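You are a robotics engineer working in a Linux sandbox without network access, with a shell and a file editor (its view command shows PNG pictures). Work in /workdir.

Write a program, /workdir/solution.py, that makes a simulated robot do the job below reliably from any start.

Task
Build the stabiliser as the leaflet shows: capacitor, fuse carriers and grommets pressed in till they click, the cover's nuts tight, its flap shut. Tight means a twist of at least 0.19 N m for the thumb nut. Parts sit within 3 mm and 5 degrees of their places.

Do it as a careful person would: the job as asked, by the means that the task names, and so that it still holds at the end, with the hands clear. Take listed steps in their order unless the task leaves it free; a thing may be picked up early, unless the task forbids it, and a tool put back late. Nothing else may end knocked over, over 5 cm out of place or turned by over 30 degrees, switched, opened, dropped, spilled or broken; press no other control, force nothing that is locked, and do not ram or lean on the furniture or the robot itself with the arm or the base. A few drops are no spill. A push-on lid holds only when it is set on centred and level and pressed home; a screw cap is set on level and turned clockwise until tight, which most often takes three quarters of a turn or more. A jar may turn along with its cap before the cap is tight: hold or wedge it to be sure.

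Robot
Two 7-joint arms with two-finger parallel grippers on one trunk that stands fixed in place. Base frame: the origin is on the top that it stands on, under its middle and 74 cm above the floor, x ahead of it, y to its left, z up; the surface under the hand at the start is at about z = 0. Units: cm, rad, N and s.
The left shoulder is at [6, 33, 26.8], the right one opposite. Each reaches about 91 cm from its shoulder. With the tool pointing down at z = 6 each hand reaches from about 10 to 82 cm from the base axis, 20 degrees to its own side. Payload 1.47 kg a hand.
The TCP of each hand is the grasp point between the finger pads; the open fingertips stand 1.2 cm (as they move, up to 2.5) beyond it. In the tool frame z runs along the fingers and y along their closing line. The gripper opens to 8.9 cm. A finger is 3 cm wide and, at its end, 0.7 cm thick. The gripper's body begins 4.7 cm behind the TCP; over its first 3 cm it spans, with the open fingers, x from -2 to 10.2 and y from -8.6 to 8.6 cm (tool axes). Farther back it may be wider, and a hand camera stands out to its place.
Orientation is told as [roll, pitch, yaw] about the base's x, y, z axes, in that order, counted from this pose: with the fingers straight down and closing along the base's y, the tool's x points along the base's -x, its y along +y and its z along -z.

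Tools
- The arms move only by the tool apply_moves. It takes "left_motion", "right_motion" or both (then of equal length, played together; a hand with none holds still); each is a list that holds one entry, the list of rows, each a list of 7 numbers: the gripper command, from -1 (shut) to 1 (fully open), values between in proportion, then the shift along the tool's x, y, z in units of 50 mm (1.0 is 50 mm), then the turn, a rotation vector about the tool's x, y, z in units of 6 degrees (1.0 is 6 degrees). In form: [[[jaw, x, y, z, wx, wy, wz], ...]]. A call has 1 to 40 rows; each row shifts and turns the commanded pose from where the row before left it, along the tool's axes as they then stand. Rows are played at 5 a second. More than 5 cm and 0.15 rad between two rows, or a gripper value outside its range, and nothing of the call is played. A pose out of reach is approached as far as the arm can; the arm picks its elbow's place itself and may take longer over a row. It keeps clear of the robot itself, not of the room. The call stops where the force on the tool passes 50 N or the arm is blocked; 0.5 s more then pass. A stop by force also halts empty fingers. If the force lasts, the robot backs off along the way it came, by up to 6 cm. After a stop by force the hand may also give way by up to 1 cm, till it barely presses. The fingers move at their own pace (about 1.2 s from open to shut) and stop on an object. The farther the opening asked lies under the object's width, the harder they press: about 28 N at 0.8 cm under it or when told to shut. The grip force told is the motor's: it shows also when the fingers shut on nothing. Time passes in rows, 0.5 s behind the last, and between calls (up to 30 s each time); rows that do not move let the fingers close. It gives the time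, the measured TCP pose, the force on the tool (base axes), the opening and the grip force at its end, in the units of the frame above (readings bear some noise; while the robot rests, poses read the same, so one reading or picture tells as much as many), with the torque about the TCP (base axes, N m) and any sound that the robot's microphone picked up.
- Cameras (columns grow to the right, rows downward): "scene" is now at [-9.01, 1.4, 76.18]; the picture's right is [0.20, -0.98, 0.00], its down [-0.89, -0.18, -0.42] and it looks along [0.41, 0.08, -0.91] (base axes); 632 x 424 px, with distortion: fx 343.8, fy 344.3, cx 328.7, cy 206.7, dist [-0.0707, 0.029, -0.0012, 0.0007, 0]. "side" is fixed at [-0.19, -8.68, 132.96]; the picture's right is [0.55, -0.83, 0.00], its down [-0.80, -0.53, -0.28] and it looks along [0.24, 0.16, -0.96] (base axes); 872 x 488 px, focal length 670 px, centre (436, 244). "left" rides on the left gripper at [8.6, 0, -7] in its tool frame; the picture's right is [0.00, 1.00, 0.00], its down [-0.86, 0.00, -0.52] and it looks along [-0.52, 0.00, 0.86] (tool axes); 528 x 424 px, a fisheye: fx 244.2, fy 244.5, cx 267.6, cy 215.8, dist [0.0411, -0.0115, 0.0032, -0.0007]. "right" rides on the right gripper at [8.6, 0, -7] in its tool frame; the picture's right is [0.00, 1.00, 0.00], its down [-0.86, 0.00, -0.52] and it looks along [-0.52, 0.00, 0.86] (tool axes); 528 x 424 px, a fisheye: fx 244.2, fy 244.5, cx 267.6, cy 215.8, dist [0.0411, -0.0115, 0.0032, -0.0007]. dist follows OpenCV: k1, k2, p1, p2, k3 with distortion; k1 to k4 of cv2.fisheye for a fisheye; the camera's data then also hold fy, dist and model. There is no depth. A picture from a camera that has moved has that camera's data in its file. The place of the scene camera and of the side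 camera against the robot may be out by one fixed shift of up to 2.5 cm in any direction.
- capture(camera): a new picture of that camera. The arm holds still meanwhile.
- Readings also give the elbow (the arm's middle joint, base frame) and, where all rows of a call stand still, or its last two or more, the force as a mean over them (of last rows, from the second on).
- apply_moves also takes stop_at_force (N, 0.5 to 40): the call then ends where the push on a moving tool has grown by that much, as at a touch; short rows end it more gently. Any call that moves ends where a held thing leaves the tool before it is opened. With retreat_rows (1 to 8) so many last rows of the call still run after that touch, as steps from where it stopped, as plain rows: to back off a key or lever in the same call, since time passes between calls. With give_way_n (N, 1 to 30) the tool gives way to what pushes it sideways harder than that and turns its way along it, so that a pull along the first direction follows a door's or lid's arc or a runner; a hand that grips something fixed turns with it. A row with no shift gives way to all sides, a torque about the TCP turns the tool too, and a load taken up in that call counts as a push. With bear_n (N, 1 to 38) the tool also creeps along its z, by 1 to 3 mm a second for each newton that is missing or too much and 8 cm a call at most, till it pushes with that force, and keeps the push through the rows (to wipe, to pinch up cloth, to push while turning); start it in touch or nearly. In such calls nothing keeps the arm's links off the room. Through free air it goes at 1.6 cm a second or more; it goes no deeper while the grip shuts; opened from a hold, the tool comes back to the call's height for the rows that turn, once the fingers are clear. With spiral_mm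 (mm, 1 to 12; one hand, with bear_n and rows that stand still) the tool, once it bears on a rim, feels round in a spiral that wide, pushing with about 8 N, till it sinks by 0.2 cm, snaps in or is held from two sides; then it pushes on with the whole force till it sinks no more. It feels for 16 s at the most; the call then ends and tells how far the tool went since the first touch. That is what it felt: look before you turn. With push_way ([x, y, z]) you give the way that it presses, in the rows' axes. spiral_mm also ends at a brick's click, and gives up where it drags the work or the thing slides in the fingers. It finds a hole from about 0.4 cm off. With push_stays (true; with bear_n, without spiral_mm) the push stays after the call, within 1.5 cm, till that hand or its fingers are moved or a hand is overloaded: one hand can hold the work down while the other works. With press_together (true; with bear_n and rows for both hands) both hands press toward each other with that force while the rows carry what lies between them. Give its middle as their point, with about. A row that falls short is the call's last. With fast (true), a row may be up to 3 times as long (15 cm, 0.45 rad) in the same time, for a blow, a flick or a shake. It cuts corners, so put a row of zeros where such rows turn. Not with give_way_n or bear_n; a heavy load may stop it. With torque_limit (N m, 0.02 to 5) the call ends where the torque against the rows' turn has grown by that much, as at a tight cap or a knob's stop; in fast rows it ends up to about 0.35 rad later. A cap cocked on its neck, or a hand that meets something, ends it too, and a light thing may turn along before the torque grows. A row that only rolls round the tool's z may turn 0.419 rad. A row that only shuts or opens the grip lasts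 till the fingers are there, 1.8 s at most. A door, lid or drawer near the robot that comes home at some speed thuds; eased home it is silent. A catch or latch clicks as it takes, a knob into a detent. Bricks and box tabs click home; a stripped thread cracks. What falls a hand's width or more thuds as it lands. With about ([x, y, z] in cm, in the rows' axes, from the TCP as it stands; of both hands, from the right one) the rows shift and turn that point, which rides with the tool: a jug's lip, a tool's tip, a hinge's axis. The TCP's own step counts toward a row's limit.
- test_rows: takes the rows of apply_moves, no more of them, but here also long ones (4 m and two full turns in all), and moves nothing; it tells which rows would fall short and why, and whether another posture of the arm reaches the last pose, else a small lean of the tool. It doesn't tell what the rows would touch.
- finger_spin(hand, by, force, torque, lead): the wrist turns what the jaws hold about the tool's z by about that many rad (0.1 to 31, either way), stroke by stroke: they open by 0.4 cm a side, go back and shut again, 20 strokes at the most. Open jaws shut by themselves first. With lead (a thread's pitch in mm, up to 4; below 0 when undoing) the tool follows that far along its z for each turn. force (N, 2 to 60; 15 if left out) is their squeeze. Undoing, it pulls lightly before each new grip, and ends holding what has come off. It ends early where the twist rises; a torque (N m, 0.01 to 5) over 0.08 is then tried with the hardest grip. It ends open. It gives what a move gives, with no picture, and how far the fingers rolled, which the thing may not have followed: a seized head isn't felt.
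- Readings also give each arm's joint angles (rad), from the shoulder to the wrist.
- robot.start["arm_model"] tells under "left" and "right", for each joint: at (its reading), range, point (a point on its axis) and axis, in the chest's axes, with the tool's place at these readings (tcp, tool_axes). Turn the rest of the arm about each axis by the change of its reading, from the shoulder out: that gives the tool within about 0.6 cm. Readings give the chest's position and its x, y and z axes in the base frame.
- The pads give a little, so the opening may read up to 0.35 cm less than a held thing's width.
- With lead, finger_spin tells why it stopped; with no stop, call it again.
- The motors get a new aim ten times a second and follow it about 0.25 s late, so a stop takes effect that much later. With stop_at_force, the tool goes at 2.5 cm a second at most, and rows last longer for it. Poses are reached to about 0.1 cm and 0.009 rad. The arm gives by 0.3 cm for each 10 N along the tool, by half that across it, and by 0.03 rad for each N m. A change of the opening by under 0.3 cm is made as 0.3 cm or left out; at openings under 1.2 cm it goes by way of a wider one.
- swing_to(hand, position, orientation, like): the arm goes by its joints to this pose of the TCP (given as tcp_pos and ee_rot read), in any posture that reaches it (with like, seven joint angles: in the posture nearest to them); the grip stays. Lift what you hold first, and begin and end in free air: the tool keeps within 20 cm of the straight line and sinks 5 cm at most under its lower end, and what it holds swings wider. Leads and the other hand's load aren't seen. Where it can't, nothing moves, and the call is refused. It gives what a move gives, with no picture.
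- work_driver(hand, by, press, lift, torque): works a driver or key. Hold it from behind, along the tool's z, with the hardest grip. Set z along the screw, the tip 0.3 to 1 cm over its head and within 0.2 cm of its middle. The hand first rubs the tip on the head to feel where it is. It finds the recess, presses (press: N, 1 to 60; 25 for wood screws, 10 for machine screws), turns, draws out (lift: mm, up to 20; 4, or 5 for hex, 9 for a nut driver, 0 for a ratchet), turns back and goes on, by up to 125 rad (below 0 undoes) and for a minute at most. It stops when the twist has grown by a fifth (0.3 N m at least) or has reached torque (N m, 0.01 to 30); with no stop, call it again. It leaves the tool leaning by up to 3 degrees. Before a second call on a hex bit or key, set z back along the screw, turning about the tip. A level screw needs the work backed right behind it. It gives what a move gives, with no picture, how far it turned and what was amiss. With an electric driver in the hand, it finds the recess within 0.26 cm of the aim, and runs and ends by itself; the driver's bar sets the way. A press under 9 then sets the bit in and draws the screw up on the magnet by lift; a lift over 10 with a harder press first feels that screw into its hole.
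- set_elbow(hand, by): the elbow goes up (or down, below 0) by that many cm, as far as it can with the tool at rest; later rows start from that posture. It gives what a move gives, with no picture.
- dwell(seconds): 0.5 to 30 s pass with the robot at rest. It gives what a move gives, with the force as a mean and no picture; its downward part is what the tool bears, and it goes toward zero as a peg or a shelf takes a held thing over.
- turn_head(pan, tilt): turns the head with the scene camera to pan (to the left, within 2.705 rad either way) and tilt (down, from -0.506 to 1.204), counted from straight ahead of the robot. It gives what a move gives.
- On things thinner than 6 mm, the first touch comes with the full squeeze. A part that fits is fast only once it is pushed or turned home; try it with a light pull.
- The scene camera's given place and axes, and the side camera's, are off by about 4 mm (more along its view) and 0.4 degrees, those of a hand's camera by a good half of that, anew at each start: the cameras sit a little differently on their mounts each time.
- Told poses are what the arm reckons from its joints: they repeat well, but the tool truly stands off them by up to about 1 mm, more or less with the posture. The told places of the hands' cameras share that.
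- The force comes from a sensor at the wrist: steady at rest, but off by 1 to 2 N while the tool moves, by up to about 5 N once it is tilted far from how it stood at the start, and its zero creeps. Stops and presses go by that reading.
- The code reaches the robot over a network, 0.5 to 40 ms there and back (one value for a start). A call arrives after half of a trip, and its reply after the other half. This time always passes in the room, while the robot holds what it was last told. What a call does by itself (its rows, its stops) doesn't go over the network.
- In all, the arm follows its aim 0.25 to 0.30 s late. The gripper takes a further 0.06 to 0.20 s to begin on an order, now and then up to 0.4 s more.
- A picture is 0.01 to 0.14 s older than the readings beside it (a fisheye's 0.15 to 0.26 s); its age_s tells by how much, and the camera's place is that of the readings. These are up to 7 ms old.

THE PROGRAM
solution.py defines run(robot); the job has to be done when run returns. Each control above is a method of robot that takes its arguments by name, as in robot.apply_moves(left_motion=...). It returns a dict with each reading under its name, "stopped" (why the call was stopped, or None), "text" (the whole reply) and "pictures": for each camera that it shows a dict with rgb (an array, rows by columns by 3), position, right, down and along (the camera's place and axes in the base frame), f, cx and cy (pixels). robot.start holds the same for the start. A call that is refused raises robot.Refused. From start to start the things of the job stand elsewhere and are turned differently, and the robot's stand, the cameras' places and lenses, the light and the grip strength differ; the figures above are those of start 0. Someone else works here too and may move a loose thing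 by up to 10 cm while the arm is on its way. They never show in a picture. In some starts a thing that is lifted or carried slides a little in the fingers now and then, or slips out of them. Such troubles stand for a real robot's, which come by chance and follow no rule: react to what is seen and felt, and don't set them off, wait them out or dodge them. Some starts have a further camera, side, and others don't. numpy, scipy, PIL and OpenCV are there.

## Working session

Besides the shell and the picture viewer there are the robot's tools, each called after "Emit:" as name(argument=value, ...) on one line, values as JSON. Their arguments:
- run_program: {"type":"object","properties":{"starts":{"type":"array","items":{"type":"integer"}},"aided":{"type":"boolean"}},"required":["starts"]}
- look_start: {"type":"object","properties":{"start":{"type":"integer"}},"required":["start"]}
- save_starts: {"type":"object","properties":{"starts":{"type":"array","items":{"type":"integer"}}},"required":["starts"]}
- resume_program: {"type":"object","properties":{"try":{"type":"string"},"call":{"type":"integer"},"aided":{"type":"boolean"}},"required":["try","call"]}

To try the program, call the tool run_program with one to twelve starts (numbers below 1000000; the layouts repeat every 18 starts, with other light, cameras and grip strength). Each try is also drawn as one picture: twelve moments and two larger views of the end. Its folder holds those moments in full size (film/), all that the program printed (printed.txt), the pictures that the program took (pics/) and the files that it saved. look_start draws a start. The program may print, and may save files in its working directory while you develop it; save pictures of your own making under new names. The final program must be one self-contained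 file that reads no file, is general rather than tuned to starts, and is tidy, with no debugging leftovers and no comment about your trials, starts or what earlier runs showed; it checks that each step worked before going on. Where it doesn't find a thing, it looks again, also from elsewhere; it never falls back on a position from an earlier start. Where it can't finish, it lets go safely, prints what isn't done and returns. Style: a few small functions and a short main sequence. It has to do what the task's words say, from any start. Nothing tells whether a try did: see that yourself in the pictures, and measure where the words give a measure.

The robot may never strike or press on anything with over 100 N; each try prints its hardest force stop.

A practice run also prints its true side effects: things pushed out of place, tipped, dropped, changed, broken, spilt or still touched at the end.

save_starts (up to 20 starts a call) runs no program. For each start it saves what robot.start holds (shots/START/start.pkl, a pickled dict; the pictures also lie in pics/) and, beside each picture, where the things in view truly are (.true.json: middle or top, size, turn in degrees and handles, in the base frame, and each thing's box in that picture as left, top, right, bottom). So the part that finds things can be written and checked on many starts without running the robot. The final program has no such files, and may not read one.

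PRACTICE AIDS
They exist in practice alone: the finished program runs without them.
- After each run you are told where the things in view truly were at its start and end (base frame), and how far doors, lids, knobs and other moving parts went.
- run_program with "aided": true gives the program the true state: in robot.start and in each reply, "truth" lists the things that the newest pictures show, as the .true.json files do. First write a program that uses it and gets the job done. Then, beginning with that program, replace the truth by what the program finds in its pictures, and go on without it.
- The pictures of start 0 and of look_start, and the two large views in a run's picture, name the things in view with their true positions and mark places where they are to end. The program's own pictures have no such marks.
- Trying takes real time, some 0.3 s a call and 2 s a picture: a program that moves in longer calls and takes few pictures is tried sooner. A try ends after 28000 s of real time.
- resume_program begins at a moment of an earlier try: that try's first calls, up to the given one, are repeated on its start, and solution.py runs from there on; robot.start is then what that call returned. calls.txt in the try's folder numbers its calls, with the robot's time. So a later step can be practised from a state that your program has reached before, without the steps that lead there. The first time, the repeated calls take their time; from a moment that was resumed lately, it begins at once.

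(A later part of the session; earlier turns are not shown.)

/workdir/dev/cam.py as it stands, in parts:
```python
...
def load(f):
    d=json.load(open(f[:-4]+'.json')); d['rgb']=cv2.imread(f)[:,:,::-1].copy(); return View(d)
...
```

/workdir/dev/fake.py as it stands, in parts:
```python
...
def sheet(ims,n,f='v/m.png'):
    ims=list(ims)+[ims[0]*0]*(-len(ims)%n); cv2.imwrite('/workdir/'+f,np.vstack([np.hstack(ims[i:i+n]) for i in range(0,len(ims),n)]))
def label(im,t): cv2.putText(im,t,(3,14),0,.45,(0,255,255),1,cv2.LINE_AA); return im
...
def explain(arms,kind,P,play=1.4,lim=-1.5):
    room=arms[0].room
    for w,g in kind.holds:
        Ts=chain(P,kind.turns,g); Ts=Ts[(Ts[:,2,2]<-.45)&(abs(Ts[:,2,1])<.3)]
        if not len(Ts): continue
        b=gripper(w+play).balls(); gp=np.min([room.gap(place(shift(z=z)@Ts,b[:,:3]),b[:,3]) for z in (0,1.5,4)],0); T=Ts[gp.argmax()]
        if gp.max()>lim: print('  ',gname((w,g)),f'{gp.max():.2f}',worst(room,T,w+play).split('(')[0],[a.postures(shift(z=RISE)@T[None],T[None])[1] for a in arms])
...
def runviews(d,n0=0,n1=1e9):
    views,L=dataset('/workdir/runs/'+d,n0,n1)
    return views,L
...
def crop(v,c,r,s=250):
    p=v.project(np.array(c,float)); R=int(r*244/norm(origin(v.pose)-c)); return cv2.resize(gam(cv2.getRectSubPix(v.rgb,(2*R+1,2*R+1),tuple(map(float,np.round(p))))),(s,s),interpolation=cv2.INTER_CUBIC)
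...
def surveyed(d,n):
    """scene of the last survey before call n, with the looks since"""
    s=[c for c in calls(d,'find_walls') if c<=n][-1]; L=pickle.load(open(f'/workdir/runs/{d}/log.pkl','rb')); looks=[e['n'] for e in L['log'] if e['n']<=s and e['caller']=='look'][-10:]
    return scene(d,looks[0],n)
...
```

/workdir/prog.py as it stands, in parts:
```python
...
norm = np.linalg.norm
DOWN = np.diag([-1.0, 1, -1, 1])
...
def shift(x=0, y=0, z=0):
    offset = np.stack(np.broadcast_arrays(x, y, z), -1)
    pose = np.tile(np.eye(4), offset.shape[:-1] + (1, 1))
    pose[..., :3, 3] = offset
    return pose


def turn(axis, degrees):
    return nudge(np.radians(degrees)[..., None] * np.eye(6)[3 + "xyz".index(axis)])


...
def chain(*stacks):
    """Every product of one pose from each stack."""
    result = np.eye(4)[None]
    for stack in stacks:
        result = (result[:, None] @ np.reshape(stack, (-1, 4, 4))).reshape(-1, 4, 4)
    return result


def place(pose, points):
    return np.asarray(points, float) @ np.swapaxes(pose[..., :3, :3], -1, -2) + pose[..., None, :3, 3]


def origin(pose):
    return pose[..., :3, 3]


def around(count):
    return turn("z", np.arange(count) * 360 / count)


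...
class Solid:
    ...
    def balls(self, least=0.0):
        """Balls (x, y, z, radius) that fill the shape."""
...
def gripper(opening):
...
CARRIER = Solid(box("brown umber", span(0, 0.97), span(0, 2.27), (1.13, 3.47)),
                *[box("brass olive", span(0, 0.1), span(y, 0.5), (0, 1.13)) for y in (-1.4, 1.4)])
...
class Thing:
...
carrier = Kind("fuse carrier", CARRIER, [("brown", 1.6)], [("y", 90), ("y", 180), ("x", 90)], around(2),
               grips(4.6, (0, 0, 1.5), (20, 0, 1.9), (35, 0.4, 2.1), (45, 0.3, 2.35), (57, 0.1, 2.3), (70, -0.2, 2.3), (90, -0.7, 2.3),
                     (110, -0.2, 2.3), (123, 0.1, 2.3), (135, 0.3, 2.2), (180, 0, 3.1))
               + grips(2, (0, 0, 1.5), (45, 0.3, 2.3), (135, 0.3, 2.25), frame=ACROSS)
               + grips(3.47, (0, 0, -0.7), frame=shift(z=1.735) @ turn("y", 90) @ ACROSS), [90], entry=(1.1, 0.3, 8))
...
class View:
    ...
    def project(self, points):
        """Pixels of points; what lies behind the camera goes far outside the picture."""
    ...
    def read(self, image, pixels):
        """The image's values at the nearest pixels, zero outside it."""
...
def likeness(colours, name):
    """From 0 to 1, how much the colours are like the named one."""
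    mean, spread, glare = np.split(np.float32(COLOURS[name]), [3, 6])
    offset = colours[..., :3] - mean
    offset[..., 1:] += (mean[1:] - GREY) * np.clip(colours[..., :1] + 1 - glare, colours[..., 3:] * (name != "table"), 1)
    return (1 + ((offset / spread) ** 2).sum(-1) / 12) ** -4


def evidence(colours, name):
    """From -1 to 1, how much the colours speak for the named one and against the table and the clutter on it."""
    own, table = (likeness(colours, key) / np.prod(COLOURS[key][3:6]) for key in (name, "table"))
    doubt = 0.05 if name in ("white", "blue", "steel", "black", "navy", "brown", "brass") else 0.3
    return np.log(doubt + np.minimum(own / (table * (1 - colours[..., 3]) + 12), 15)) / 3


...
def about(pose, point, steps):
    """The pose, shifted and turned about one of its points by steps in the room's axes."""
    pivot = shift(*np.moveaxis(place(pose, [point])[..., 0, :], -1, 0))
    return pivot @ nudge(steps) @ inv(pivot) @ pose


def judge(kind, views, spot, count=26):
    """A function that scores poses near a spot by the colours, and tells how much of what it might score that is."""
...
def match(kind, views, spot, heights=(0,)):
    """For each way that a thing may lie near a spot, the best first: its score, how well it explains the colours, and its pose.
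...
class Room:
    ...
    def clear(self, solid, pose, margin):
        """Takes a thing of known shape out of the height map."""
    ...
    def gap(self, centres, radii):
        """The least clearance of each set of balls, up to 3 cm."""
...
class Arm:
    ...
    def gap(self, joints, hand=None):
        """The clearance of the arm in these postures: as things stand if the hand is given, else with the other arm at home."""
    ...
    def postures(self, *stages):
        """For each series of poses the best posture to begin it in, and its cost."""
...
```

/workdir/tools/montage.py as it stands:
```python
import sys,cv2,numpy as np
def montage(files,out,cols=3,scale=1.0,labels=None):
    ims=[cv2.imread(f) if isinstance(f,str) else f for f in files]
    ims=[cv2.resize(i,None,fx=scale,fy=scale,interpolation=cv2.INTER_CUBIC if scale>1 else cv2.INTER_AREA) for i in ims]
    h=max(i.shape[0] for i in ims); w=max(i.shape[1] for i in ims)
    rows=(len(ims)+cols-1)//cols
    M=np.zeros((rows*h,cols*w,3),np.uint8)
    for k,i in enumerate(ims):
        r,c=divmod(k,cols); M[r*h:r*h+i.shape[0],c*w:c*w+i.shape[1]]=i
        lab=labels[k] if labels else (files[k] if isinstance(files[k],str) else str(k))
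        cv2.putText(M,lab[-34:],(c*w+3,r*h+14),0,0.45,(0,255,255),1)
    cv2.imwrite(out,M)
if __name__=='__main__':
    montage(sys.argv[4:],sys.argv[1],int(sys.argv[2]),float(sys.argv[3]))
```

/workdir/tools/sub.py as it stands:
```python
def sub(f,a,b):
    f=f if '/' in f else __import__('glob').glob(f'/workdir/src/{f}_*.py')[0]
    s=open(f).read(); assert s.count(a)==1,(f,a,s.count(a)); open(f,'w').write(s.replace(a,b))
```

```bash
cd /workdir; grep -B22 "OFFER 0.31" runs/023_start11/log.txt | cut -c1-230; sed -n '/^#702 /,/^#722 /p' runs/023_start11/log.txt | cut -c1-230 | grep -v "^#.*dwell"
```

```text
  choose [0.6s] 4.4 left w4.6 lean45 cam-0.7 ; 6.0 right w4.6 lean45 cam-0.7 
#680 swing r t=1207.2 p=[33.98, -33.01, 49.96] F=[0.2, 0.8, -0.2] w=5.59 dq=0.02 q=[ 0.02 -0.48 -0.01  1.69 -0.01  1.93 -2.34]   
#681 swing l t=1209.6 p=[17.23, -10.9, 9.93] F=[1.5, 0.2, 1.1] w=4.49 dq=0.15 q=[ 0.83  0.06  0.32  2.52  1.51  0.59 -2.29]   
#682 dwell r t=1210.7 p=[33.99, -32.96, 49.94] F=[0.2, 0.9, -0.1] w=5.59  {'seconds': 0.5}  
#683 capture left (911s)
  refine [0.0s] fuse carrier c=[ 16.14 -12.85   0.97] yaw=-165.1 up=[-1.  0. -0.] share=0.41 moved=[ 0.01  0.04 -0.  ] [-0.   0.  -0.2] truth [16.7, -11.9, 1.0] yaw 60.0 tilt 90
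#684 apply l t=1212.3 p=[17.22, -10.92, 7.87] F=[1.2, 0.5, 0.9] w=5.59    
#685 apply l t=1215.0 p=[17.2, -10.86, 2.93] F=[1.7, 0.6, 1.1] w=5.59  {'stop_at_force': 8}  
#686 apply l t=1217.2 p=[17.2, -10.87, 2.94] F=[1.6, 1.0, 3.7] w=4.6    
#687 apply l t=1219.1 p=[17.19, -10.92, 9.88] F=[1.5, 0.6, 0.6] w=4.6    
#688 swing l t=1221.5 p=[18.02, -4.12, 14.23] F=[0.4, -0.2, 1.2] w=4.6 dq=0.01 q=[ 1.08  0.12  0.02  2.14  0.29  1.26 -1.13]   
#689 swing l t=1223.0 p=[30.92, 3.2, 15.31] F=[-0.8, 0.2, 0.8] w=4.6 dq=0.07 q=[ 1.16  0.33 -0.04  1.92 -0.4   1.58 -0.46]   
#690 dwell r t=1224.0 p=[33.99, -32.98, 49.94] F=[0.2, 0.8, 0.0] w=5.59  {'seconds': 0.5}  
#691 capture left (919s)
  refine [0.0s] fuse carrier c=[31.25  5.52 13.07] yaw=80.8 up=[0.05 0.01 1.  ] share=0.52 moved=[-0.15  0.01  0.24] [-0.3 -2.9  0.2] truth [31.2, 5.1, 14.2] yaw -99.0 tilt 180
  refine [0.0s] case c=[31.85  8.7   4.1 ] yaw=80.8 up=[-0.  0.  1.] share=0.82 moved=[0.04 0.03 0.  ] [-0.   0.  -0.1] truth [31.9, 8.6, 4.1] yaw 81.0 tilt 0
#692 apply l t=1225.3 p=[30.53, 0.46, 15.32] F=[-0.6, 0.1, 1.0] w=4.6    
  INJECT offset [-0.03 -0.04 -0.  ]
#693 apply l t=1230.2 p=[30.58, 0.37, 8.06] F=[-0.6, 0.3, 1.4] w=4.6  {'stop_at_force': 6}  
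  PROBE feel 6N end [-0.05 -0.03  1.69] tilt [0.3 0.1 0. ] F [-0.6  0.3  1.4]  
#694 apply l t=1233.8 p=[30.64, 0.46, 6.68] F=[-0.6, 0.3, 1.0] w=4.6  {'stop_at_force': 8}  
  PROBE feel 8N end [ 0.04 -0.07  0.31] tilt [0.3 0.1 0. ] F [-0.6  0.3  1. ]  
  OFFER 0.31 +
#702 apply l t=1251.1 p=[30.61, 0.45, 15.44] F=[-0.8, 0.5, 1.2] w=5.59    
== STEP push_home fuse carrier call 702 cpu 133
#703 swing l t=1252.8 p=[30.83, 2.73, 17.25] F=[0.6, -0.4, 0.8] w=5.59 dq=0.02 q=[ 0.87 -0.18  0.02  2.41  0.    0.93 -0.85]   
#704 apply l t=1254.5 p=[30.85, 2.71, 17.25] F=[0.5, -0.7, 1.0] w=0.6    
#706 capture left (940s)
  refine [0.0s] case c=[31.87  8.69  4.1 ] yaw=80.7 up=[-0.  0.  1.] share=0.84 moved=[ 0.02 -0.01  0.  ] [-0.   0.  -0.1] truth [31.9, 8.6, 4.1] yaw 81.0 tilt 0
#707 apply l t=1259.0 p=[30.77, 2.72, 10.7] F=[0.8, -0.5, 1.0] w=0.6  {'stop_at_force': 6}  
#708 apply l t=1264.0 p=[30.84, 2.64, 9.34] F=[0.0, 0.7, 4.9] w=0.65  {'stop_at_force': np.float64(12.0)} STOP stopped in row 22 (left hand): the force on the tool changed by as muc 
  PROBE press_down 12N end [2.23 0.09 2.97] tilt [-0.7 42.2  0.2] F [0.  0.7 4.9] stop 
#709 apply l t=1267.6 p=[30.89, 2.66, 8.55] F=[0.0, -0.1, 1.7] w=0.43  {'stop_at_force': np.float64(16.8)} STOP stopped in row 16 (left hand): the force on the tool changed by as muc 
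  PROBE press_down 17N end [2.26 0.04 2.18] tilt [-0.2 42.4  0.2] F [ 0.  -0.1  1.7] stop 
#710 apply l t=1270.2 p=[30.82, 2.66, 8.56] F=[0.2, 0.2, 2.5] w=0.48  {'stop_at_force': np.float64(21.6)} STOP stopped in row 11 (left hand): the force on the tool changed by as muc 
  PROBE press_down 22N end [2.24 0.11 2.19] tilt [-0.4 41.8  0.2] F [0.2 0.2 2.5] stop 
#711 apply l t=1273.4 p=[30.94, 2.53, 8.57] F=[0.1, -0.8, 1.8] w=0.53  {'stop_at_force': np.float64(26.4)} STOP stopped in row 13 (left hand): the force on the tool changed by as muc 
  PROBE press_down 26N end [ 2.14 -0.03  2.2 ] tilt [-0.3 42.1  0.3] F [ 0.1 -0.8  1.8] stop 
#712 apply l t=1277.0 p=[30.92, 2.54, 8.57] F=[0.0, -0.5, 2.2] w=0.53  {'stop_at_force': np.float64(31.2)} STOP stopped in row 15 (left hand): the force on the tool changed by as muc 
  PROBE press_down 31N end [ 2.14 -0.01  2.2 ] tilt [-0.4 42.4  0.3] F [ 0.  -0.5  2.2] stop 
#713 apply l t=1280.8 p=[30.85, 2.62, 8.57] F=[0.0, -0.5, 2.7] w=0.53  {'stop_at_force': np.float64(36.0)} STOP stopped in row 17 (left hand): the force on the tool changed by as muc 
  PROBE press_down 36N end [2.21 0.07 2.2 ] tilt [-0.4 42.   0.3] F [ 0.  -0.5  2.7] stop 
#714 apply l t=1282.4 p=[30.83, 2.69, 17.54] F=[0.5, -0.5, 0.5] w=0.48    
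  TROUBLE Trouble the fuse carrier does not snap in < ['push_home', 'attempt', 'attempt']
#715 swing l t=1284.4 p=[30.51, 14.51, 24.19] F=[1.1, 0.2, 0.5] w=0.48 dq=0.01 q=[ 0.47 -0.56 -0.09  2.54  0.37  1.23 -1.83]   
#717 capture left (959s)
#718 swing l t=1287.2 p=[37.37, 38.52, 24.22] F=[1.1, -0.3, 0.3] w=0.48 dq=0.01 q=[-0.33 -0.6  -0.09  2.59  0.39  1.13 -1.62]   
#720 capture left (962s)
#721 swing l t=1290.3 p=[24.57, 32.47, 24.2] F=[0.9, -0.2, 0.6] w=0.48 dq=0.04 q=[-0.38 -0.81  0.04  2.65  0.28  1.62 -2.48]   
```

```bash
cd /workdir; sed -n '/^#668 /,/^#680 /p' runs/023_start11/log.txt | cut -c1-230 | grep -v "^#.*dwell"; cat > /tmp/a.py <<'E'
from fake import *
views,L=runviews('023_start11',672,692)
ims=[]
for v in views:
    ims.append(label(crop(v,np.array([16.7,-11.9,1.]) if v.n<688 else np.array([31.2,5.1,14.2]),5,330),str(v.n)))
sheet(ims,4)
E
tools/py /tmp/a.py
```

```text
#668 swing r t=1184.1 p=[30.55, -37.56, 24.04] F=[0.1, 1.0, -0.3] w=5.59 dq=0.01 q=[ 0.15 -0.61 -0.02  2.55 -0.33  1.46  2.3 ]   
#670 capture right (889s)
#671 swing r t=1191.3 p=[17.1, -16.01, 24.1] F=[0.2, 0.5, 0.0] w=5.59 dq=0.03 q=[ 0.69 -0.72 -0.01  2.6   0.25  1.57 -2.5 ]   
#673 capture right (893s)
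  find_walls [0.0s] -58.7 78.9
  match [0.1s] case n=3 c=[31.83  8.62  4.1 ] up=[0. 0. 1.] q=0.62 s=[324]
  match [0.1s] case n=3 c=[21.49  0.7   4.1 ] up=[0. 0. 1.] q=-0.39 s=[-232]
  refine [0.1s] case c=[31.82  8.67  4.1 ] yaw=80.8 up=[0. 0. 1.] share=0.87 moved=[-0.01  0.05 -0.  ] [0.  0.  0.2] truth [31.9, 8.6, 4.1] yaw 81.0 tilt 0
  match [0.3s] fuse carrier n=3 c=[ 15.89 -12.7    0.97] up=[-1.  0.  0.] q=0.56 s=[251, 240, 197, 113]
  match [0.3s] fuse carrier n=3 c=[31.54  6.91  1.74] up=[0. 0. 1.] q=0.38 s=[212, 173, 108, 55]
  match [0.3s] fuse carrier n=3 c=[50.4  21.88  0.97] up=[-1.  0.  0.] q=0.26 s=[116, 115, 74, 10]
  match [0.3s] fuse carrier n=3 c=[54.37 39.79  1.74] up=[0. 0. 1.] q=0.28 s=[122, 86, 63, 56]
  match [0.3s] fuse carrier n=3 c=[31.01  2.74  1.74] up=[0. 0. 1.] q=0.38 s=[175, 143, 136, 82]
  match [0.2s] fuse carrier n=3 c=[ 51.08 -14.79   1.74] up=[0. 0. 1.] q=0.31 s=[143, 121, 102, 41]
#674 swing r t=1197.5 p=[21.04, -12.76, 10.12] F=[0.7, 0.8, -0.1] w=5.59 dq=0.01 q=[ 0.8  -0.29 -0.07  2.72  0.28  1.03 -2.6 ]   
#676 capture right (900s)
  match [0.1s] fuse carrier n=1 c=[ 16.33 -12.38   1.74] up=[0. 0. 1.] q=0.70 s=[78, 73, 69, 55]
  match [0.1s] fuse carrier n=1 c=[34.22 11.15  0.97] up=[-1.  0.  0.] q=0.68 s=[79, 75, 74, 66]
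  match [0.0s] fuse carrier n=1 c=[32.08  7.05  1.74] up=[0. 0. 1.] q=0.30 s=[26, 23, 20, 13]
#677 swing r t=1202.3 p=[16.33, -13.5, 12.22] F=[0.3, 0.6, -0.1] w=5.59 dq=0.01 q=[ 0.77 -0.87  0.38  3.01  0.34  0.99 -0.74]   
#679 capture right (904s)
  match [0.2s] fuse carrier n=2 c=[ 16.15 -12.86   0.97] up=[-1.  0.  0.] q=0.58 s=[158, 144, 142, 80]
  match [0.4s] fuse carrier n=2 c=[ 16.17 -12.71   1.28] up=[-0.99  0.02  0.1 ] q=0.56 s=[156, 146, 141, 89] raised
  refine [0.0s] fuse carrier c=[ 16.12 -12.89   0.97] yaw=170.7 up=[-1.  0. -0.] share=0.38 moved=[-0.02 -0.04 -0.  ] [ 0.   0.  -1.9] truth [16.7, -11.9, 1.0] yaw 60.0 tilt 90
  refine [0.0s] fuse carrier c=[ 16.45 -12.35   1.74] yaw=59.7 up=[ 0.  0. -1.] share=0.34 moved=[ 0.02 -0.18  0.  ] [-0.  -0.   0.8] truth [16.7, -11.9, 1.0] yaw 60.0 tilt 90
  refine [0.0s] fuse carrier c=[ 16.19 -12.21   1.73] yaw=59.0 up=[0. 0. 1.] share=0.29 moved=[-0.15 -0.14 -0.  ] [ 0.   0.  -1.9] truth [16.7, -11.9, 1.0] yaw 60.0 tilt 90
  choose [0.6s] 4.4 left w4.6 lean45 cam-0.7 ; 6.0 right w4.6 lean45 cam-0.7 
#680 swing r t=1207.2 p=[33.98, -33.01, 49.96] F=[0.2, 0.8, -0.2] w=5.59 dq=0.02 q=[ 0.02 -0.48 -0.01  1.69 -0.01  1.93 -2.34]   
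```

View /workdir/v/m.png

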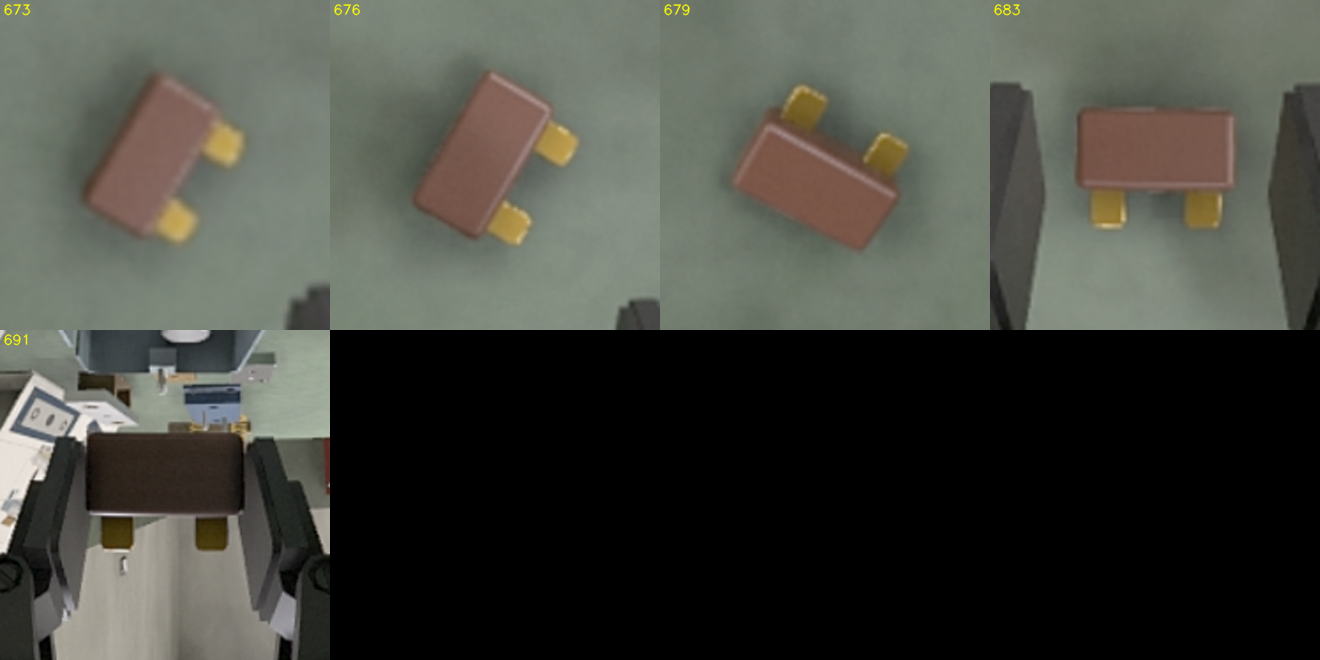

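```bash
cd /workdir; cat > /tmp/a.py <<'E'
from fake import *
views,L=runviews('023_start11',676,679)
spot=np.array([16.33,-12.38,1.74])
V=judge(carrier,views,spot)
for yaw in (60,240):
  for c in ([16.7,-11.9],[16.15,-12.86]):
    P=shift(*c)@turn('z',yaw)@carrier.rests[1]
    print(yaw,c,P[:3,2].round(2),V(P[None]))
for r in match(carrier,views,spot): print(r[0],r[1],r[2][:3,2],Thing(carrier,r[2]).centre)
P=shift(16.7,-11.9)@turn('z',60)@carrier.rests[1]
for v in views:
    for y in(-1.4,1.4):
        c=v.read(v.colour,v.project(place(P,[[0,y,.5]])))[0]; print(c,likeness(c,'brass'),evidence(c,'brass'),evidence(c,'olive'),evidence(c,'brown'))
print([t for t in views[0].truth if 'carrier' in t['name']])
E
tools/py /tmp/a.py
```

```text
60 [16.7, -11.9] [0.5  0.87 0.  ] (array([-0.02]), array([-5.54]))
60 [16.15, -12.86] [0.5  0.87 0.  ] (array([0.56]), array([152.31]))
240 [16.7, -11.9] [-0.5  -0.87  0.  ] (array([0.74]), array([204.36]))
240 [16.15, -12.86] [-0.5  -0.87  0.  ] (array([-0.12]), array([-32.38]))
154.52885767691566 0.572329102507095 [0.53 0.85 0.  ] [ 16.1  -12.77   0.97]
144.5824259345004 0.6662784605276516 [-0. -0. -1.] [ 16.46 -12.34   1.73]
139.4214803448233 0.5690672667135644 [0. 0. 1.] [ 16.38 -11.94   1.74]
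81.77589971583396 0.4171964623037725 [-0.63  0.78  0.  ] [ 16.92 -12.53   2.27]
[-0.41 -0.24  0.28  0.  ] 0.00052421197 -0.9367471504315925 -0.0007770180323182939 0.9037926637316284
[-0.24 -0.26  0.27  0.  ] 0.00041747873 -0.9484386119217202 -0.061386095210178654 0.9037926637316284
[-0.27 -0.26  0.33  0.  ] 0.000523494 -0.936390630033847 -0.04819824355632793 0.9037926637316284
[-0.27 -0.26  0.33  0.  ] 0.0004882559 -0.9401937365168153 -0.061439630498422486 0.9037926637316284
[{'name': 'fuse carrier', 'centre': [16.7, -11.9, 1.0], 'size': [2.0, 4.6, 3.5], 'yaw': 60.0, 'tilt': 90, 'foot_top_z': [0.0, 2.0]}, {'name': 'fuse carrier', 'centre': [31.6, 6.5, 4.1], 'size': [2.0, 4.6, 3.5], 'yaw': 81.0, 'tilt': 0, 'foot_top_z': [2.4, 5.9]}]
```

```bash
cd /workdir; PYTHONPATH=tools python - <<'E'
from sub import sub
sub('d','''            fresh[:, 2, 3] -= np.minimum''','''            fresh[:len(keep)] = about(poses[keep], kind.solid.middle[0], [0, 0, 0, 0, 0, np.pi])
            fresh[:, 2, 3] -= np.minimum''')
E
tools/py /tmp/a.py | sed -n 5,8p; for s in 17 11; do grep -m1 -B16 "fingers missed" runs/023_start$s/log.txt | cut -c1-200| grep -v "^#.*dwell"; done; sed -n '/STEP press_in capacitor/,/no capacitor/p' runs/023_start14/log.txt | cut -c1-200| grep -v "^#.*dwell" | head -30
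```

```text
206.05983571237766 0.7520431960305755 [-0.52 -0.85  0.  ] [ 16.7  -11.84   0.97]
144.5824259345004 0.6662784605276516 [ 0.  0. -1.] [ 16.46 -12.34   1.73]
141.74596249309434 0.5833167180785775 [0. 0. 1.] [ 16.35 -12.04   1.73]
82.4765208415632 0.4207708241400254 [-0.98 -0.18  0.  ] [ 17.13 -11.88   2.27]
#91 swing l t=175.5 p=[24.32, -8.4, 11.59] F=[-0.1, -0.5, 0.3] w=3.71 dq=0.15 q=[ 1.01  0.1   0.15  2.27 -0.03  0.77  0.13]   
#93 capture left (158s)
  match [0.2s] fuse carrier n=2 c=[24.93 -9.38  0.97] up=[-1.  0.  0.] q=0.69 s=[202, 151, 148, 88]
  match [0.5s] fuse carrier n=2 c=[24.93 -9.35  1.09] up=[-1.    0.   -0.04] q=0.69 s=[203, 150, 145, 107] raised
  refine [0.0s] fuse carrier c=[24.94 -9.34  0.97] yaw=79.8 up=[-1.  0. -0.] share=0.63 moved=[ 0.01  0.04 -0.  ] [ 0.  -0.   1.6] truth [25.1, -9.4, 1.0] yaw -43.0 tilt 90
  choose [2.3s] 7.6 right w4.6 lean110 cam-0.9 [15.77 10.77  0.97]; 8.0 right w4.6 lean110 cam0.9 [15.77 10.77  0.97]; 8.2 left w4.6 lean110 cam-0.9 [15.77 10.77  0.97]; 8.2 left w4.6 lean110 cam0.9 [
#94 swing l t=183.2 p=[33.99, 33.05, 49.96] F=[0.2, -0.7, 0.5] w=3.71 dq=0.03 q=[ 0.03 -0.48 -0.02  1.69 -0.01  1.94 -2.35]   
#95 swing r t=185.6 p=[24.78, -9.14, 9.93] F=[-0.3, 0.3, -0.1] w=8.9 dq=0.04 q=[ 1.13 -0.26 -0.04  2.72 -0.47  0.84 -0.94]   
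#97 capture right (166s)
  refine [0.0s] fuse carrier c=[24.96 -9.37  0.97] yaw=113.7 up=[-1.  0. -0.] share=0.57 moved=[ 0.02 -0.03  0.  ] [ 0.  0. -0.] truth [25.1, -9.4, 1.0] yaw -43.0 tilt 90
#98 apply r t=188.2 p=[24.75, -9.28, 8.01] F=[0.0, 0.4, -0.2] w=5.6    
#99 apply r t=191.0 p=[24.88, -9.2, 2.92] F=[-0.2, 0.0, -0.2] w=5.6  {'stop_at_force': 8}  
#100 apply r t=193.0 p=[24.88, -9.19, 2.9] F=[-0.4, 0.2, -0.1] w=0.0    
#101 apply r t=195.1 p=[24.88, -9.19, 2.9] F=[-0.3, 0.1, -0.1] w=5.6    
  TROUBLE Trouble the fingers missed the fuse carrier < ['pick', 'fetch', 'press_in']
  match [0.0s] capacitor n=1 c=[ 9.19 28.31  1.37] up=[-1.  0.  0.] q=0.18 s=[13, 6]
#65 swing r t=100.2 p=[20.86, 14.94, 12.69] F=[0.0, 0.3, 0.2] w=8.88 dq=0.04 q=[ 1.31  0.23 -0.04  2.06  0.02  0.85 -2.41]   
#67 capture right (89s)
  match [0.1s] capacitor n=2 c=[19.81 14.42  2.25] up=[0. 0. 1.] q=0.75 s=[143, 26]
  match [0.2s] capacitor n=2 c=[19.75 14.41  2.4 ] up=[-0.01  0.03  1.  ] q=0.75 s=[145, 21] raised
  refine [0.0s] capacitor c=[19.77 14.44  2.25] yaw=6.0 up=[-0.  0.  1.] share=0.82 moved=[-0.04  0.03  0.  ] [0. 0. 6.] truth [19.8, 14.5, 2.3] yaw 110.0 tilt 0
  choose [1.0s] 1.2 right w2.76 lean0 cam0.0 ; 1.2 right w2.76 lean0 cam0.0 ; 1.8 right w2.76 lean20 cam-0.3 ; 2.1 left w2.76 lean20 cam-0.3 
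#68 swing r t=103.7 p=[19.84, 14.46, 12.31] F=[0.3, 0.6, -0.1] w=8.88 dq=0.02 q=[ 1.31  0.21 -0.02  2.1   0.01  0.83 -2.49]   
#70 capture right (94s)
  refine [0.1s] capacitor c=[19.77 14.45  2.25] yaw=7.0 up=[-0.  0.  1.] share=0.84 moved=[0.   0.01 0.  ] [-0.  0.  1.] truth [19.8, 14.5, 2.3] yaw 110.0 tilt 0
#71 apply r t=106.3 p=[19.69, 14.44, 10.23] F=[0.3, 0.3, 0.1] w=3.76    
#72 apply r t=109.1 p=[19.8, 14.49, 5.34] F=[0.0, 0.6, 0.4] w=3.76  {'stop_at_force': 8}  
#73 apply r t=111.2 p=[19.79, 14.49, 5.34] F=[0.2, 0.5, 0.3] w=0.0    
#74 apply r t=113.4 p=[19.79, 14.49, 5.33] F=[0.2, 0.6, 0.2] w=3.79    
  TROUBLE Trouble the fingers missed the capacitor < ['pick', 'fetch', 'press_in']
== STEP press_in capacitor call 105 cpu 15
  match [0.2s] capacitor n=3 c=[37.23  5.83  2.25] up=[0. 0. 1.] q=0.74 s=[238, 3]
  match [0.2s] capacitor n=3 c=[26.83 38.37  2.25] up=[0. 0. 1.] q=0.26 s=[185, 156]
  match [0.2s] capacitor n=3 c=[ 51.38 -18.06   2.25] up=[0. 0. 1.] q=0.15 s=[131, 80]
  match [0.1s] capacitor n=3 c=[ 42.07 -34.37   2.25] up=[0. 0. 1.] q=0.17 s=[122, 58]
  match [0.1s] capacitor n=1 c=[55.09 40.19  2.25] up=[0. 0. 1.] q=0.20 s=[58, 53]
  match [0.2s] capacitor n=3 c=[ 51.96 -11.93   2.25] up=[0. 0. 1.] q=0.15 s=[145, 86]
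#106 swing r t=172.0 p=[37.23, 0.79, 11.44] F=[-0.5, 0.2, 0.3] w=8.88 dq=0.13 q=[ 0.76  0.02  0.    2.46  0.69  0.47 -1.4 ]   
#108 capture right (144s)
  match [0.1s] capacitor n=1 c=[37.29  5.87  2.25] up=[0. 0. 1.] q=0.79 s=[66, -4]
  match [0.1s] capacitor n=1 c=[52.58 17.46  2.25] up=[0. 0. 1.] q=0.15 s=[47, 29]
  match [0.1s] capacitor n=1 c=[22.69 -4.03  2.25] up=[0. 0. 1.] q=0.42 s=[55, 29]
#109 swing r t=175.9 p=[38.36, 5.86, 12.68] F=[0.0, 0.5, -0.3] w=8.88 dq=0.09 q=[ 0.79  0.24  0.09  2.05 -0.03  0.85 -2.24]   
#111 capture right (149s)
  match [0.1s] capacitor n=2 c=[37.29  5.73  2.25] up=[0. 0. 1.] q=-0.04 s=[-7, -96]
  match [0.3s] capacitor n=2 c=[37.3   5.85  2.3 ] up=[-0.02 -0.02  1.  ] q=-0.04 s=[-8, -97] raised
#112 swing r t=179.2 p=[27.75, -9.73, 14.15] F=[0.3, 0.2, 0.3] w=8.88 dq=0.01 q=[ 0.72 -0.26 -0.12  2.58  0.39  1.03 -2.25]   
#114 capture right (153s)
#115 swing r t=181.8 p=[35.93, -10.93, 14.07] F=[-0.2, 0.2, 0.3] w=8.88 dq=0.04 q=[ 0.62 -0.17 -0.18  2.52  0.49  0.89 -1.98]   
#117 capture right (155s)
  match [0.3s] capacitor n=2 c=[23.17 -5.86  3.48] up=[ 0.34 -0.04  0.94] q=0.23 s=[143, 96] raised
  match [0.2s] capacitor n=2 c=[26.66 -7.66  5.76] up=[0.48 0.13 0.87] q=0.25 s=[159, 95] raised
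  match [0.3s] capacitor n=2 c=[25.04 -6.73  6.3 ] up=[-0.07 -0.08  0.99] q=0.28 s=[159, 82] raised
  match [0.3s] capacitor n=2 c=[25.24 -8.3   7.22] up=[-0.23  0.23  0.95] q=0.28 s=[178, 77] raised
  match [0.2s] capacitor n=2 c=[37.74 -6.6   3.86] up=[-0.1   0.29  0.95] q=0.58 s=[116, 48] raised
  match [0.2s] capacitor n=2 c=[37.35 -6.52  4.66] up=[-0.06  0.36  0.93] q=0.56 s=[102, 48] raised
  match [0.3s] capacitor n=2 c=[24.96 -6.04  6.75] up=[0.12 0.26 0.96] q=0.27 s=[151, 69] raised
  match [0.2s] capacitor n=2 c=[26.99 -8.92  9.83] up=[-0.24 -0.14  0.96] q=0.32 s=[142, 87] raised
  match [0.2s] capacitor n=2 c=[28.94 -8.48  9.65] up=[-0.05  0.19  0.98] q=0.32 s=[146, 94] raised
  match [0.2s] capacitor n=2 c=[32.65 -8.05 10.16] up=[-0.36 -0.26  0.9 ] q=0.41 s=[168, 89] raised
```

```bash
cd /workdir; cat > /tmp/a.py <<'E'
import json,glob
for n in range(18):
    T={}
    for f in glob.glob(f'/workdir/shots/{n}/pics/*.true.json'):
        d=json.load(open(f)); d=d if isinstance(d,list) else d.get('things',d)
        for t in d: T[(t['name'],round(t['centre'][0]),round(t['centre'][1]))]=t
    print(n,' '.join(f"{k[0].split()[-1][:4]}({k[1]},{k[2]})" for k in sorted(T) if k[0].split()[-1] in('case','cover','capacitor','carrier','grommet','nut')))
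E
python /tmp/a.py; ls runs/023_start17 runs/023_start17/film | head -40 | tr '\n' ' '
```

```text
0 grom(15,10) grom(44,-1) capa(30,32) carr(21,39) carr(38,13) cove(26,-23) case(30,16) nut(20,7) nut(35,-2)
1 grom(6,20) grom(42,40) capa(32,33) carr(37,5) carr(43,8) cove(47,-29) case(25,12) nut(43,-4) nut(52,-2)
2 grom(40,32) grom(41,-6) capa(29,11) carr(22,24) carr(41,21) cove(46,-45) case(24,-5) nut(40,-16) nut(50,-19)
3 grom(31,18) grom(35,42) capa(33,8) carr(9,9) carr(9,22) cove(28,-35) case(21,13) nut(30,-9) nut(36,-17)
4 grom(21,28) grom(45,35) capa(28,33) carr(34,32) carr(42,-4) cove(45,-30) case(32,6) nut(37,-14) nut(44,-15)
5 grom(33,-4) grom(44,-2) capa(36,-13) carr(24,19) carr(36,-1) cove(38,-33) case(6,15) nut(22,-46) nut(43,-31)
6 grom(26,6) grom(49,-6) capa(37,-18) carr(15,-2) carr(28,9) cove(18,-49) case(17,-16) nut(26,-60) nut(57,-46)
7 grom(17,22) grom(35,27) capa(16,12) carr(25,30) carr(28,14) cove(47,-34) case(31,0) nut(44,-10) nut(47,-15)
8 grom(29,15) grom(43,30) capa(14,-12) carr(35,-13) carr(36,14) cove(55,-40) case(24,1) nut(43,-15) nut(58,-33)
9 grom(25,24) grom(47,-1) capa(21,17) carr(35,8) carr(37,3) cove(47,-42) case(24,0) nut(40,-12) nut(44,-40)
10 grom(38,21) grom(43,-12) capa(24,16) carr(44,-19) carr(48,-14) cove(26,-40) case(22,-6) nut(38,-10) nut(44,-28)
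11 grom(16,4) grom(18,0) capa(20,14) carr(21,-8) carr(31,-8) cove(36,-39) case(32,9) nut(43,-20) nut(44,-11)
12 grom(19,14) grom(33,-8) capa(42,2) carr(40,25) carr(51,22) cove(31,-32) case(32,7) nut(41,-13) nut(48,5)
13 grom(24,29) grom(30,38) capa(28,30) carr(35,-11) carr(38,-3) cove(26,-24) case(19,7) nut(37,8) nut(43,-43)
14 grom(26,10) grom(32,5) capa(37,6) carr(17,10) carr(45,32) cove(33,-38) case(20,-11) nut(44,-11) nut(49,-26)
15 grom(10,-3) grom(18,16) capa(35,9) carr(36,19) carr(38,31) cove(37,-28) case(24,0) nut(43,2) nut(47,-16)
16 grom(38,19) grom(48,-21) capa(26,2) carr(16,15) carr(30,16) cove(27,-38) case(25,-12) nut(44,-22) nut(46,-43)
17 grom(12,1) grom(35,5) capa(26,3) carr(4,24) carr(25,-9) cove(31,-44) case(35,-13) nut(1,-19) nut(29,-39)
runs/023_start17: calls.txt film film.png log.pkl log.txt noway10_340.pkl noway11_340.pkl noway12_340.pkl noway1_295.pkl noway2_295.pkl noway3_335.pkl noway4_338.pkl noway5_340.pkl noway6_340.pkl noway7_340.pkl noway8_340.pkl noway9_340.pkl pics printed.txt prog_used.py solution.py  runs/023_start17/film: 00_0s.png 01_37s.png 02_87s.png 03_126s.png 04_193s.png 05_269s.png 06_421s.png 07_589s.png 08_734s.png 09_867s.png 10_1072s.png 11_1247s.png 
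```

```bash
cd /workdir; sed -n '/^#292 /,/^#297 /p' runs/023_start17/log.txt | cut -c1-200 | grep -v dwell | head -24; cat > /tmp/a.py <<'E'
from fake import *
views,L=runviews('023_start17',0,300)
ims=[]
for c in ([3.9,23.9,1],[.8,-18.7,.7]):
    c=np.array(c); vs=sorted([v for v in views if v.read(v.clear,v.project(c[None]))[0]],key=lambda v:norm(origin(v.pose)-c))[:4]
    ims+=[label(crop(v,c,12,330),f'{v.n} {origin(v.pose).round()}') for v in vs]+[np.zeros((330,330,3),np.uint8)]*(4-len(vs))
sheet(ims,4)
print([t for v in views[:12] for t in v.truth if t['centre'][0]<6][:4])
E
tools/py /tmp/a.py
```

```text
#292 apply r t=535.6 p=[34.68, -8.7, 15.2] F=[0.5, 0.6, -0.2] w=5.6    
== STEP press_in fuse carrier call 292 cpu 63
  match [0.3s] fuse carrier n=3 c=[ 3.64 23.99  0.97] up=[-1.  0.  0.] q=0.65 s=[321, 252, 251, 162]
  match [0.3s] fuse carrier n=3 c=[48.82 20.24  1.73] up=[0. 0. 1.] q=0.26 s=[124, 116, 86, 23]
  match [0.3s] fuse carrier n=3 c=[49.46 18.49  0.97] up=[-1.  0.  0.] q=0.25 s=[125, 114, 91, 10]
  match [0.3s] fuse carrier n=3 c=[48.94 20.31  1.74] up=[0. 0. 1.] q=0.24 s=[125, 116, 96, 20]
  match [0.3s] fuse carrier n=3 c=[ 45.97 -17.28   1.74] up=[0. 0. 1.] q=0.30 s=[138, 120, 108, 50]
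  match [0.3s] fuse carrier n=3 c=[47.88 10.86  1.74] up=[0. 0. 1.] q=0.25 s=[150, 139, 105, 48]
#293 swing r t=540.7 p=[10.71, 19.91, 7.57] F=[0.5, 0.6, 0.9] w=5.6 dq=0.04 q=[ 0.89  0.44  0.39  2.11  1.01  0.74 -2.2 ]   
#295 capture right (444s)
  match [0.1s] fuse carrier n=1 c=[ 3.73 24.    0.97] up=[-1.  0.  0.] q=0.60 s=[89, 87, 76, 70]
  match [0.1s] fuse carrier n=1 c=[10.49 29.74  1.73] up=[0. 0. 1.] q=0.41 s=[56, 44, 36, 27]
  match [0.1s] fuse carrier n=1 c=[ 3.93 25.95  0.97] up=[-1.  0.  0.] q=0.30 s=[54, 53, 37, 33]
  TROUBLE NoWay the arm finds no free way < ['travel', 'travel', 'first_of']
  TROUBLE NoWay the arm finds no free way < ['travel', 'travel', 'first_of']
#296 swing r t=548.2 p=[34.78, -21.12, 45.2] F=[-0.7, 0.3, 0.0] w=5.6 dq=0.01 q=[ 0.17 -0.49  0.06  1.87  0.19  1.76 -2.3 ]   
#297 swing r t=549.4 p=[25.95, -33.03, 50.04] F=[-0.3, -0.1, 0.0] w=5.6 dq=0.04 q=[ 0.04 -0.7  -0.02  1.81 -0.01  2.03 -2.33]   
[{'name': 'fuse carrier', 'centre': [3.9, 23.9, 1.0], 'size': [2.0, 4.6, 3.5], 'yaw': 90.0, 'tilt': 90, 'foot_top_z': [0.0, 2.0]}, {'name': 'thumb nut', 'centre': [0.8, -18.7, 0.7], 'size': [2.5, 2.5, 1.4], 'yaw': 101.0, 'tilt': 0, 'foot_top_z': [0.0, 1.4]}, {'name': 'fuse carrier', 'centre': [3.9, 23.9, 1.0], 'size': [2.0, 4.6, 3.5], 'yaw': 90.0, 'tilt': 90, 'foot_top_z': [0.0, 2.0]}, {'name': 'thumb nut', 'centre': [0.8, -18.7, 0.7], 'size': [2.5, 2.5, 1.4], 'yaw': 101.0, 'tilt': 0, 'foot_top_z': [0.0, 1.4]}]
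```

View /workdir/v/m.png

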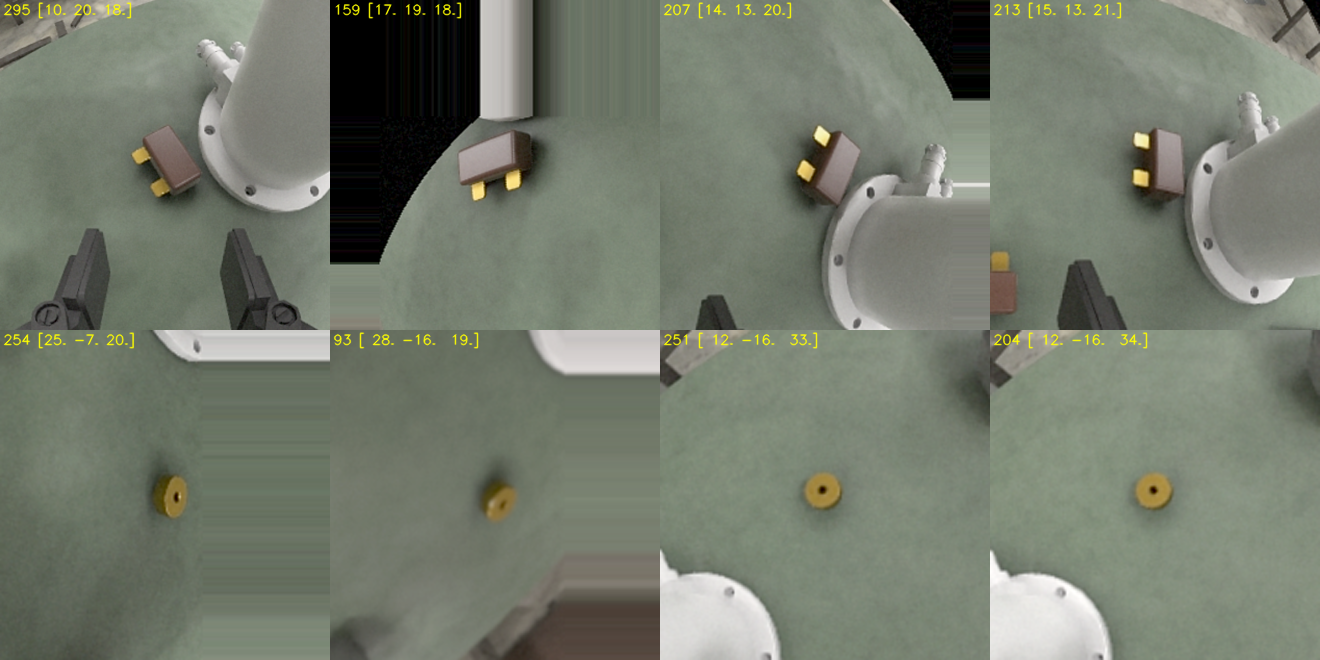

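```bash
cd /workdir; cat > /tmp/a.py <<'E'
from fake import *
import time
room,arms,vs=surveyed('023_start17',300)
P=shift(3.9,23.9)@turn('z',90)@carrier.rests[1]; print(P[:3,2]); room.clear(CARRIER,P,.9)
print(room.height[4:26:2,196:222:2][::-1,::-1])
explain(arms,carrier,P,1.0,-3)
# general orientations: tip at the part
for a in arms:
  print(a.side)
  for tilt in (0,15,30,45,60):
    row=[]
    for az in range(0,360,30):
        T=chain(shift(3.9,23.9,.5)@turn('z',az)@turn('y',tilt),around(12),DOWN@shift(z=-2.4))
        b=gripper(3).balls(); g=room.gap(place(T,b[:,:3]),b[:,3]); j,c=a.postures(T)
        row.append(f"{az}:{(g>0).sum()}/{((g>0)&np.isfinite(c)).sum()}")
    print(tilt,' '.join(row))
E
tools/py /tmp/a.py
```

```text
[0. 1. 0.]
[[0. 0. 0. 0. 0. 0. 0. 0. 0. 0. 0. 0. 0.]
 [0. 0. 0. 0. 0. 0. 0. 0. 0. 0. 0. 0. 0.]
 [0. 0. 0. 0. 0. 0. 0. 0. 0. 0. 0. 0. 0.]
 [0. 0. 0. 0. 0. 0. 0. 0. 0. 0. 0. 0. 0.]
 [0. 0. 0. 0. 0. 0. 0. 0. 0. 0. 0. 0. 0.]
 [0. 0. 0. 0. 0. 0. 0. 0. 0. 0. 0. 0. 0.]
 [0. 0. 0. 0. 0. 0. 0. 0. 0. 0. 0. 0. 0.]
 [0. 0. 0. 0. 0. 0. 0. 0. 0. 0. 0. 0. 0.]
 [0. 0. 0. 0. 0. 0. 0. 0. 0. 0. 0. 0. 0.]
 [0. 0. 0. 0. 0. 0. 0. 0. 0. 0. 0. 0. 0.]
 [0. 0. 0. 0. 0. 0. 0. 0. 0. 0. 0. 0. 0.]]
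   w4.6l90d -3.00 -3.00 ball [ -4.6  -0.6 -11.6   2. ] at [ 4.5  29.06 14.17]  [array([inf]), array([inf])]
   w4.6l110d 0.50 0.50 ball [1.15 3.15 1.79 0.35] at [ 0.75 23.21  0.85]  [array([inf]), array([inf])]
   w4.6l123u -0.49 -0.49 ball [ 9.   0.  -8.   2.2] at [ 3.9  26.4  14.61]  [array([inf]), array([inf])]
   w4.6l123d 0.52 0.52 ball [1.15 3.15 1.79 0.35] at [ 0.75 23.22  0.87]  [array([inf]), array([inf])]
   w4.6l135u 0.47 0.47 ball [-1.15 -3.15  1.79  0.35] at [ 0.75 23.19  0.82]  [array([inf]), array([inf])]
   w4.6l135d -0.01 -0.01 ball [ 9.  -0.  -8.   2.2] at [ 3.9  10.72  2.19]  [array([inf]), array([inf])]
   w3.47l90 -2.41 -2.41 ball [ 0.    5.94 -4.68  1.  ] at [ 3.9  29.84  7.37]  [array([inf]), array([inf])]
   w3.47l90 -2.41 -2.41 ball [ 0.   -5.94 -5.28  1.  ] at [ 3.9  29.84  7.97]  [array([inf]), array([inf])]
left
0 0:0/0 30:0/0 60:0/0 90:0/0 120:0/0 150:0/0 180:0/0 210:0/0 240:0/0 270:0/0 300:0/0 330:0/0
15 0:0/0 30:0/0 60:0/0 90:0/0 120:0/0 150:0/0 180:0/0 210:1/0 240:1/0 270:1/0 300:1/0 330:0/0
30 0:0/0 30:0/0 60:0/0 90:0/0 120:0/0 150:0/0 180:0/0 210:0/0 240:0/0 270:0/0 300:0/0 330:0/0
45 0:0/0 30:0/0 60:0/0 90:0/0 120:0/0 150:0/0 180:0/0 210:0/0 240:0/0 270:0/0 300:0/0 330:0/0
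60 0:0/0 30:0/0 60:0/0 90:0/0 120:0/0 150:0/0 180:0/0 210:0/0 240:0/0 270:0/0 300:0/0 330:0/0
right
0 0:0/0 30:0/0 60:0/0 90:0/0 120:0/0 150:0/0 180:0/0 210:0/0 240:0/0 270:0/0 300:0/0 330:0/0
15 0:0/0 30:0/0 60:0/0 90:0/0 120:0/0 150:0/0 180:0/0 210:1/0 240:1/0 270:1/0 300:1/0 330:0/0
30 0:0/0 30:0/0 60:0/0 90:0/0 120:0/0 150:0/0 180:0/0 210:0/0 240:0/0 270:0/0 300:0/0 330:0/0
45 0:0/0 30:0/0 60:0/0 90:0/0 120:0/0 150:0/0 180:0/0 210:0/0 240:0/0 270:0/0 300:0/0 330:0/0
60 0:0/0 30:0/0 60:0/0 90:0/0 120:0/0 150:0/0 180:0/0 210:0/0 240:0/0 270:0/0 300:0/0 330:0/0
```

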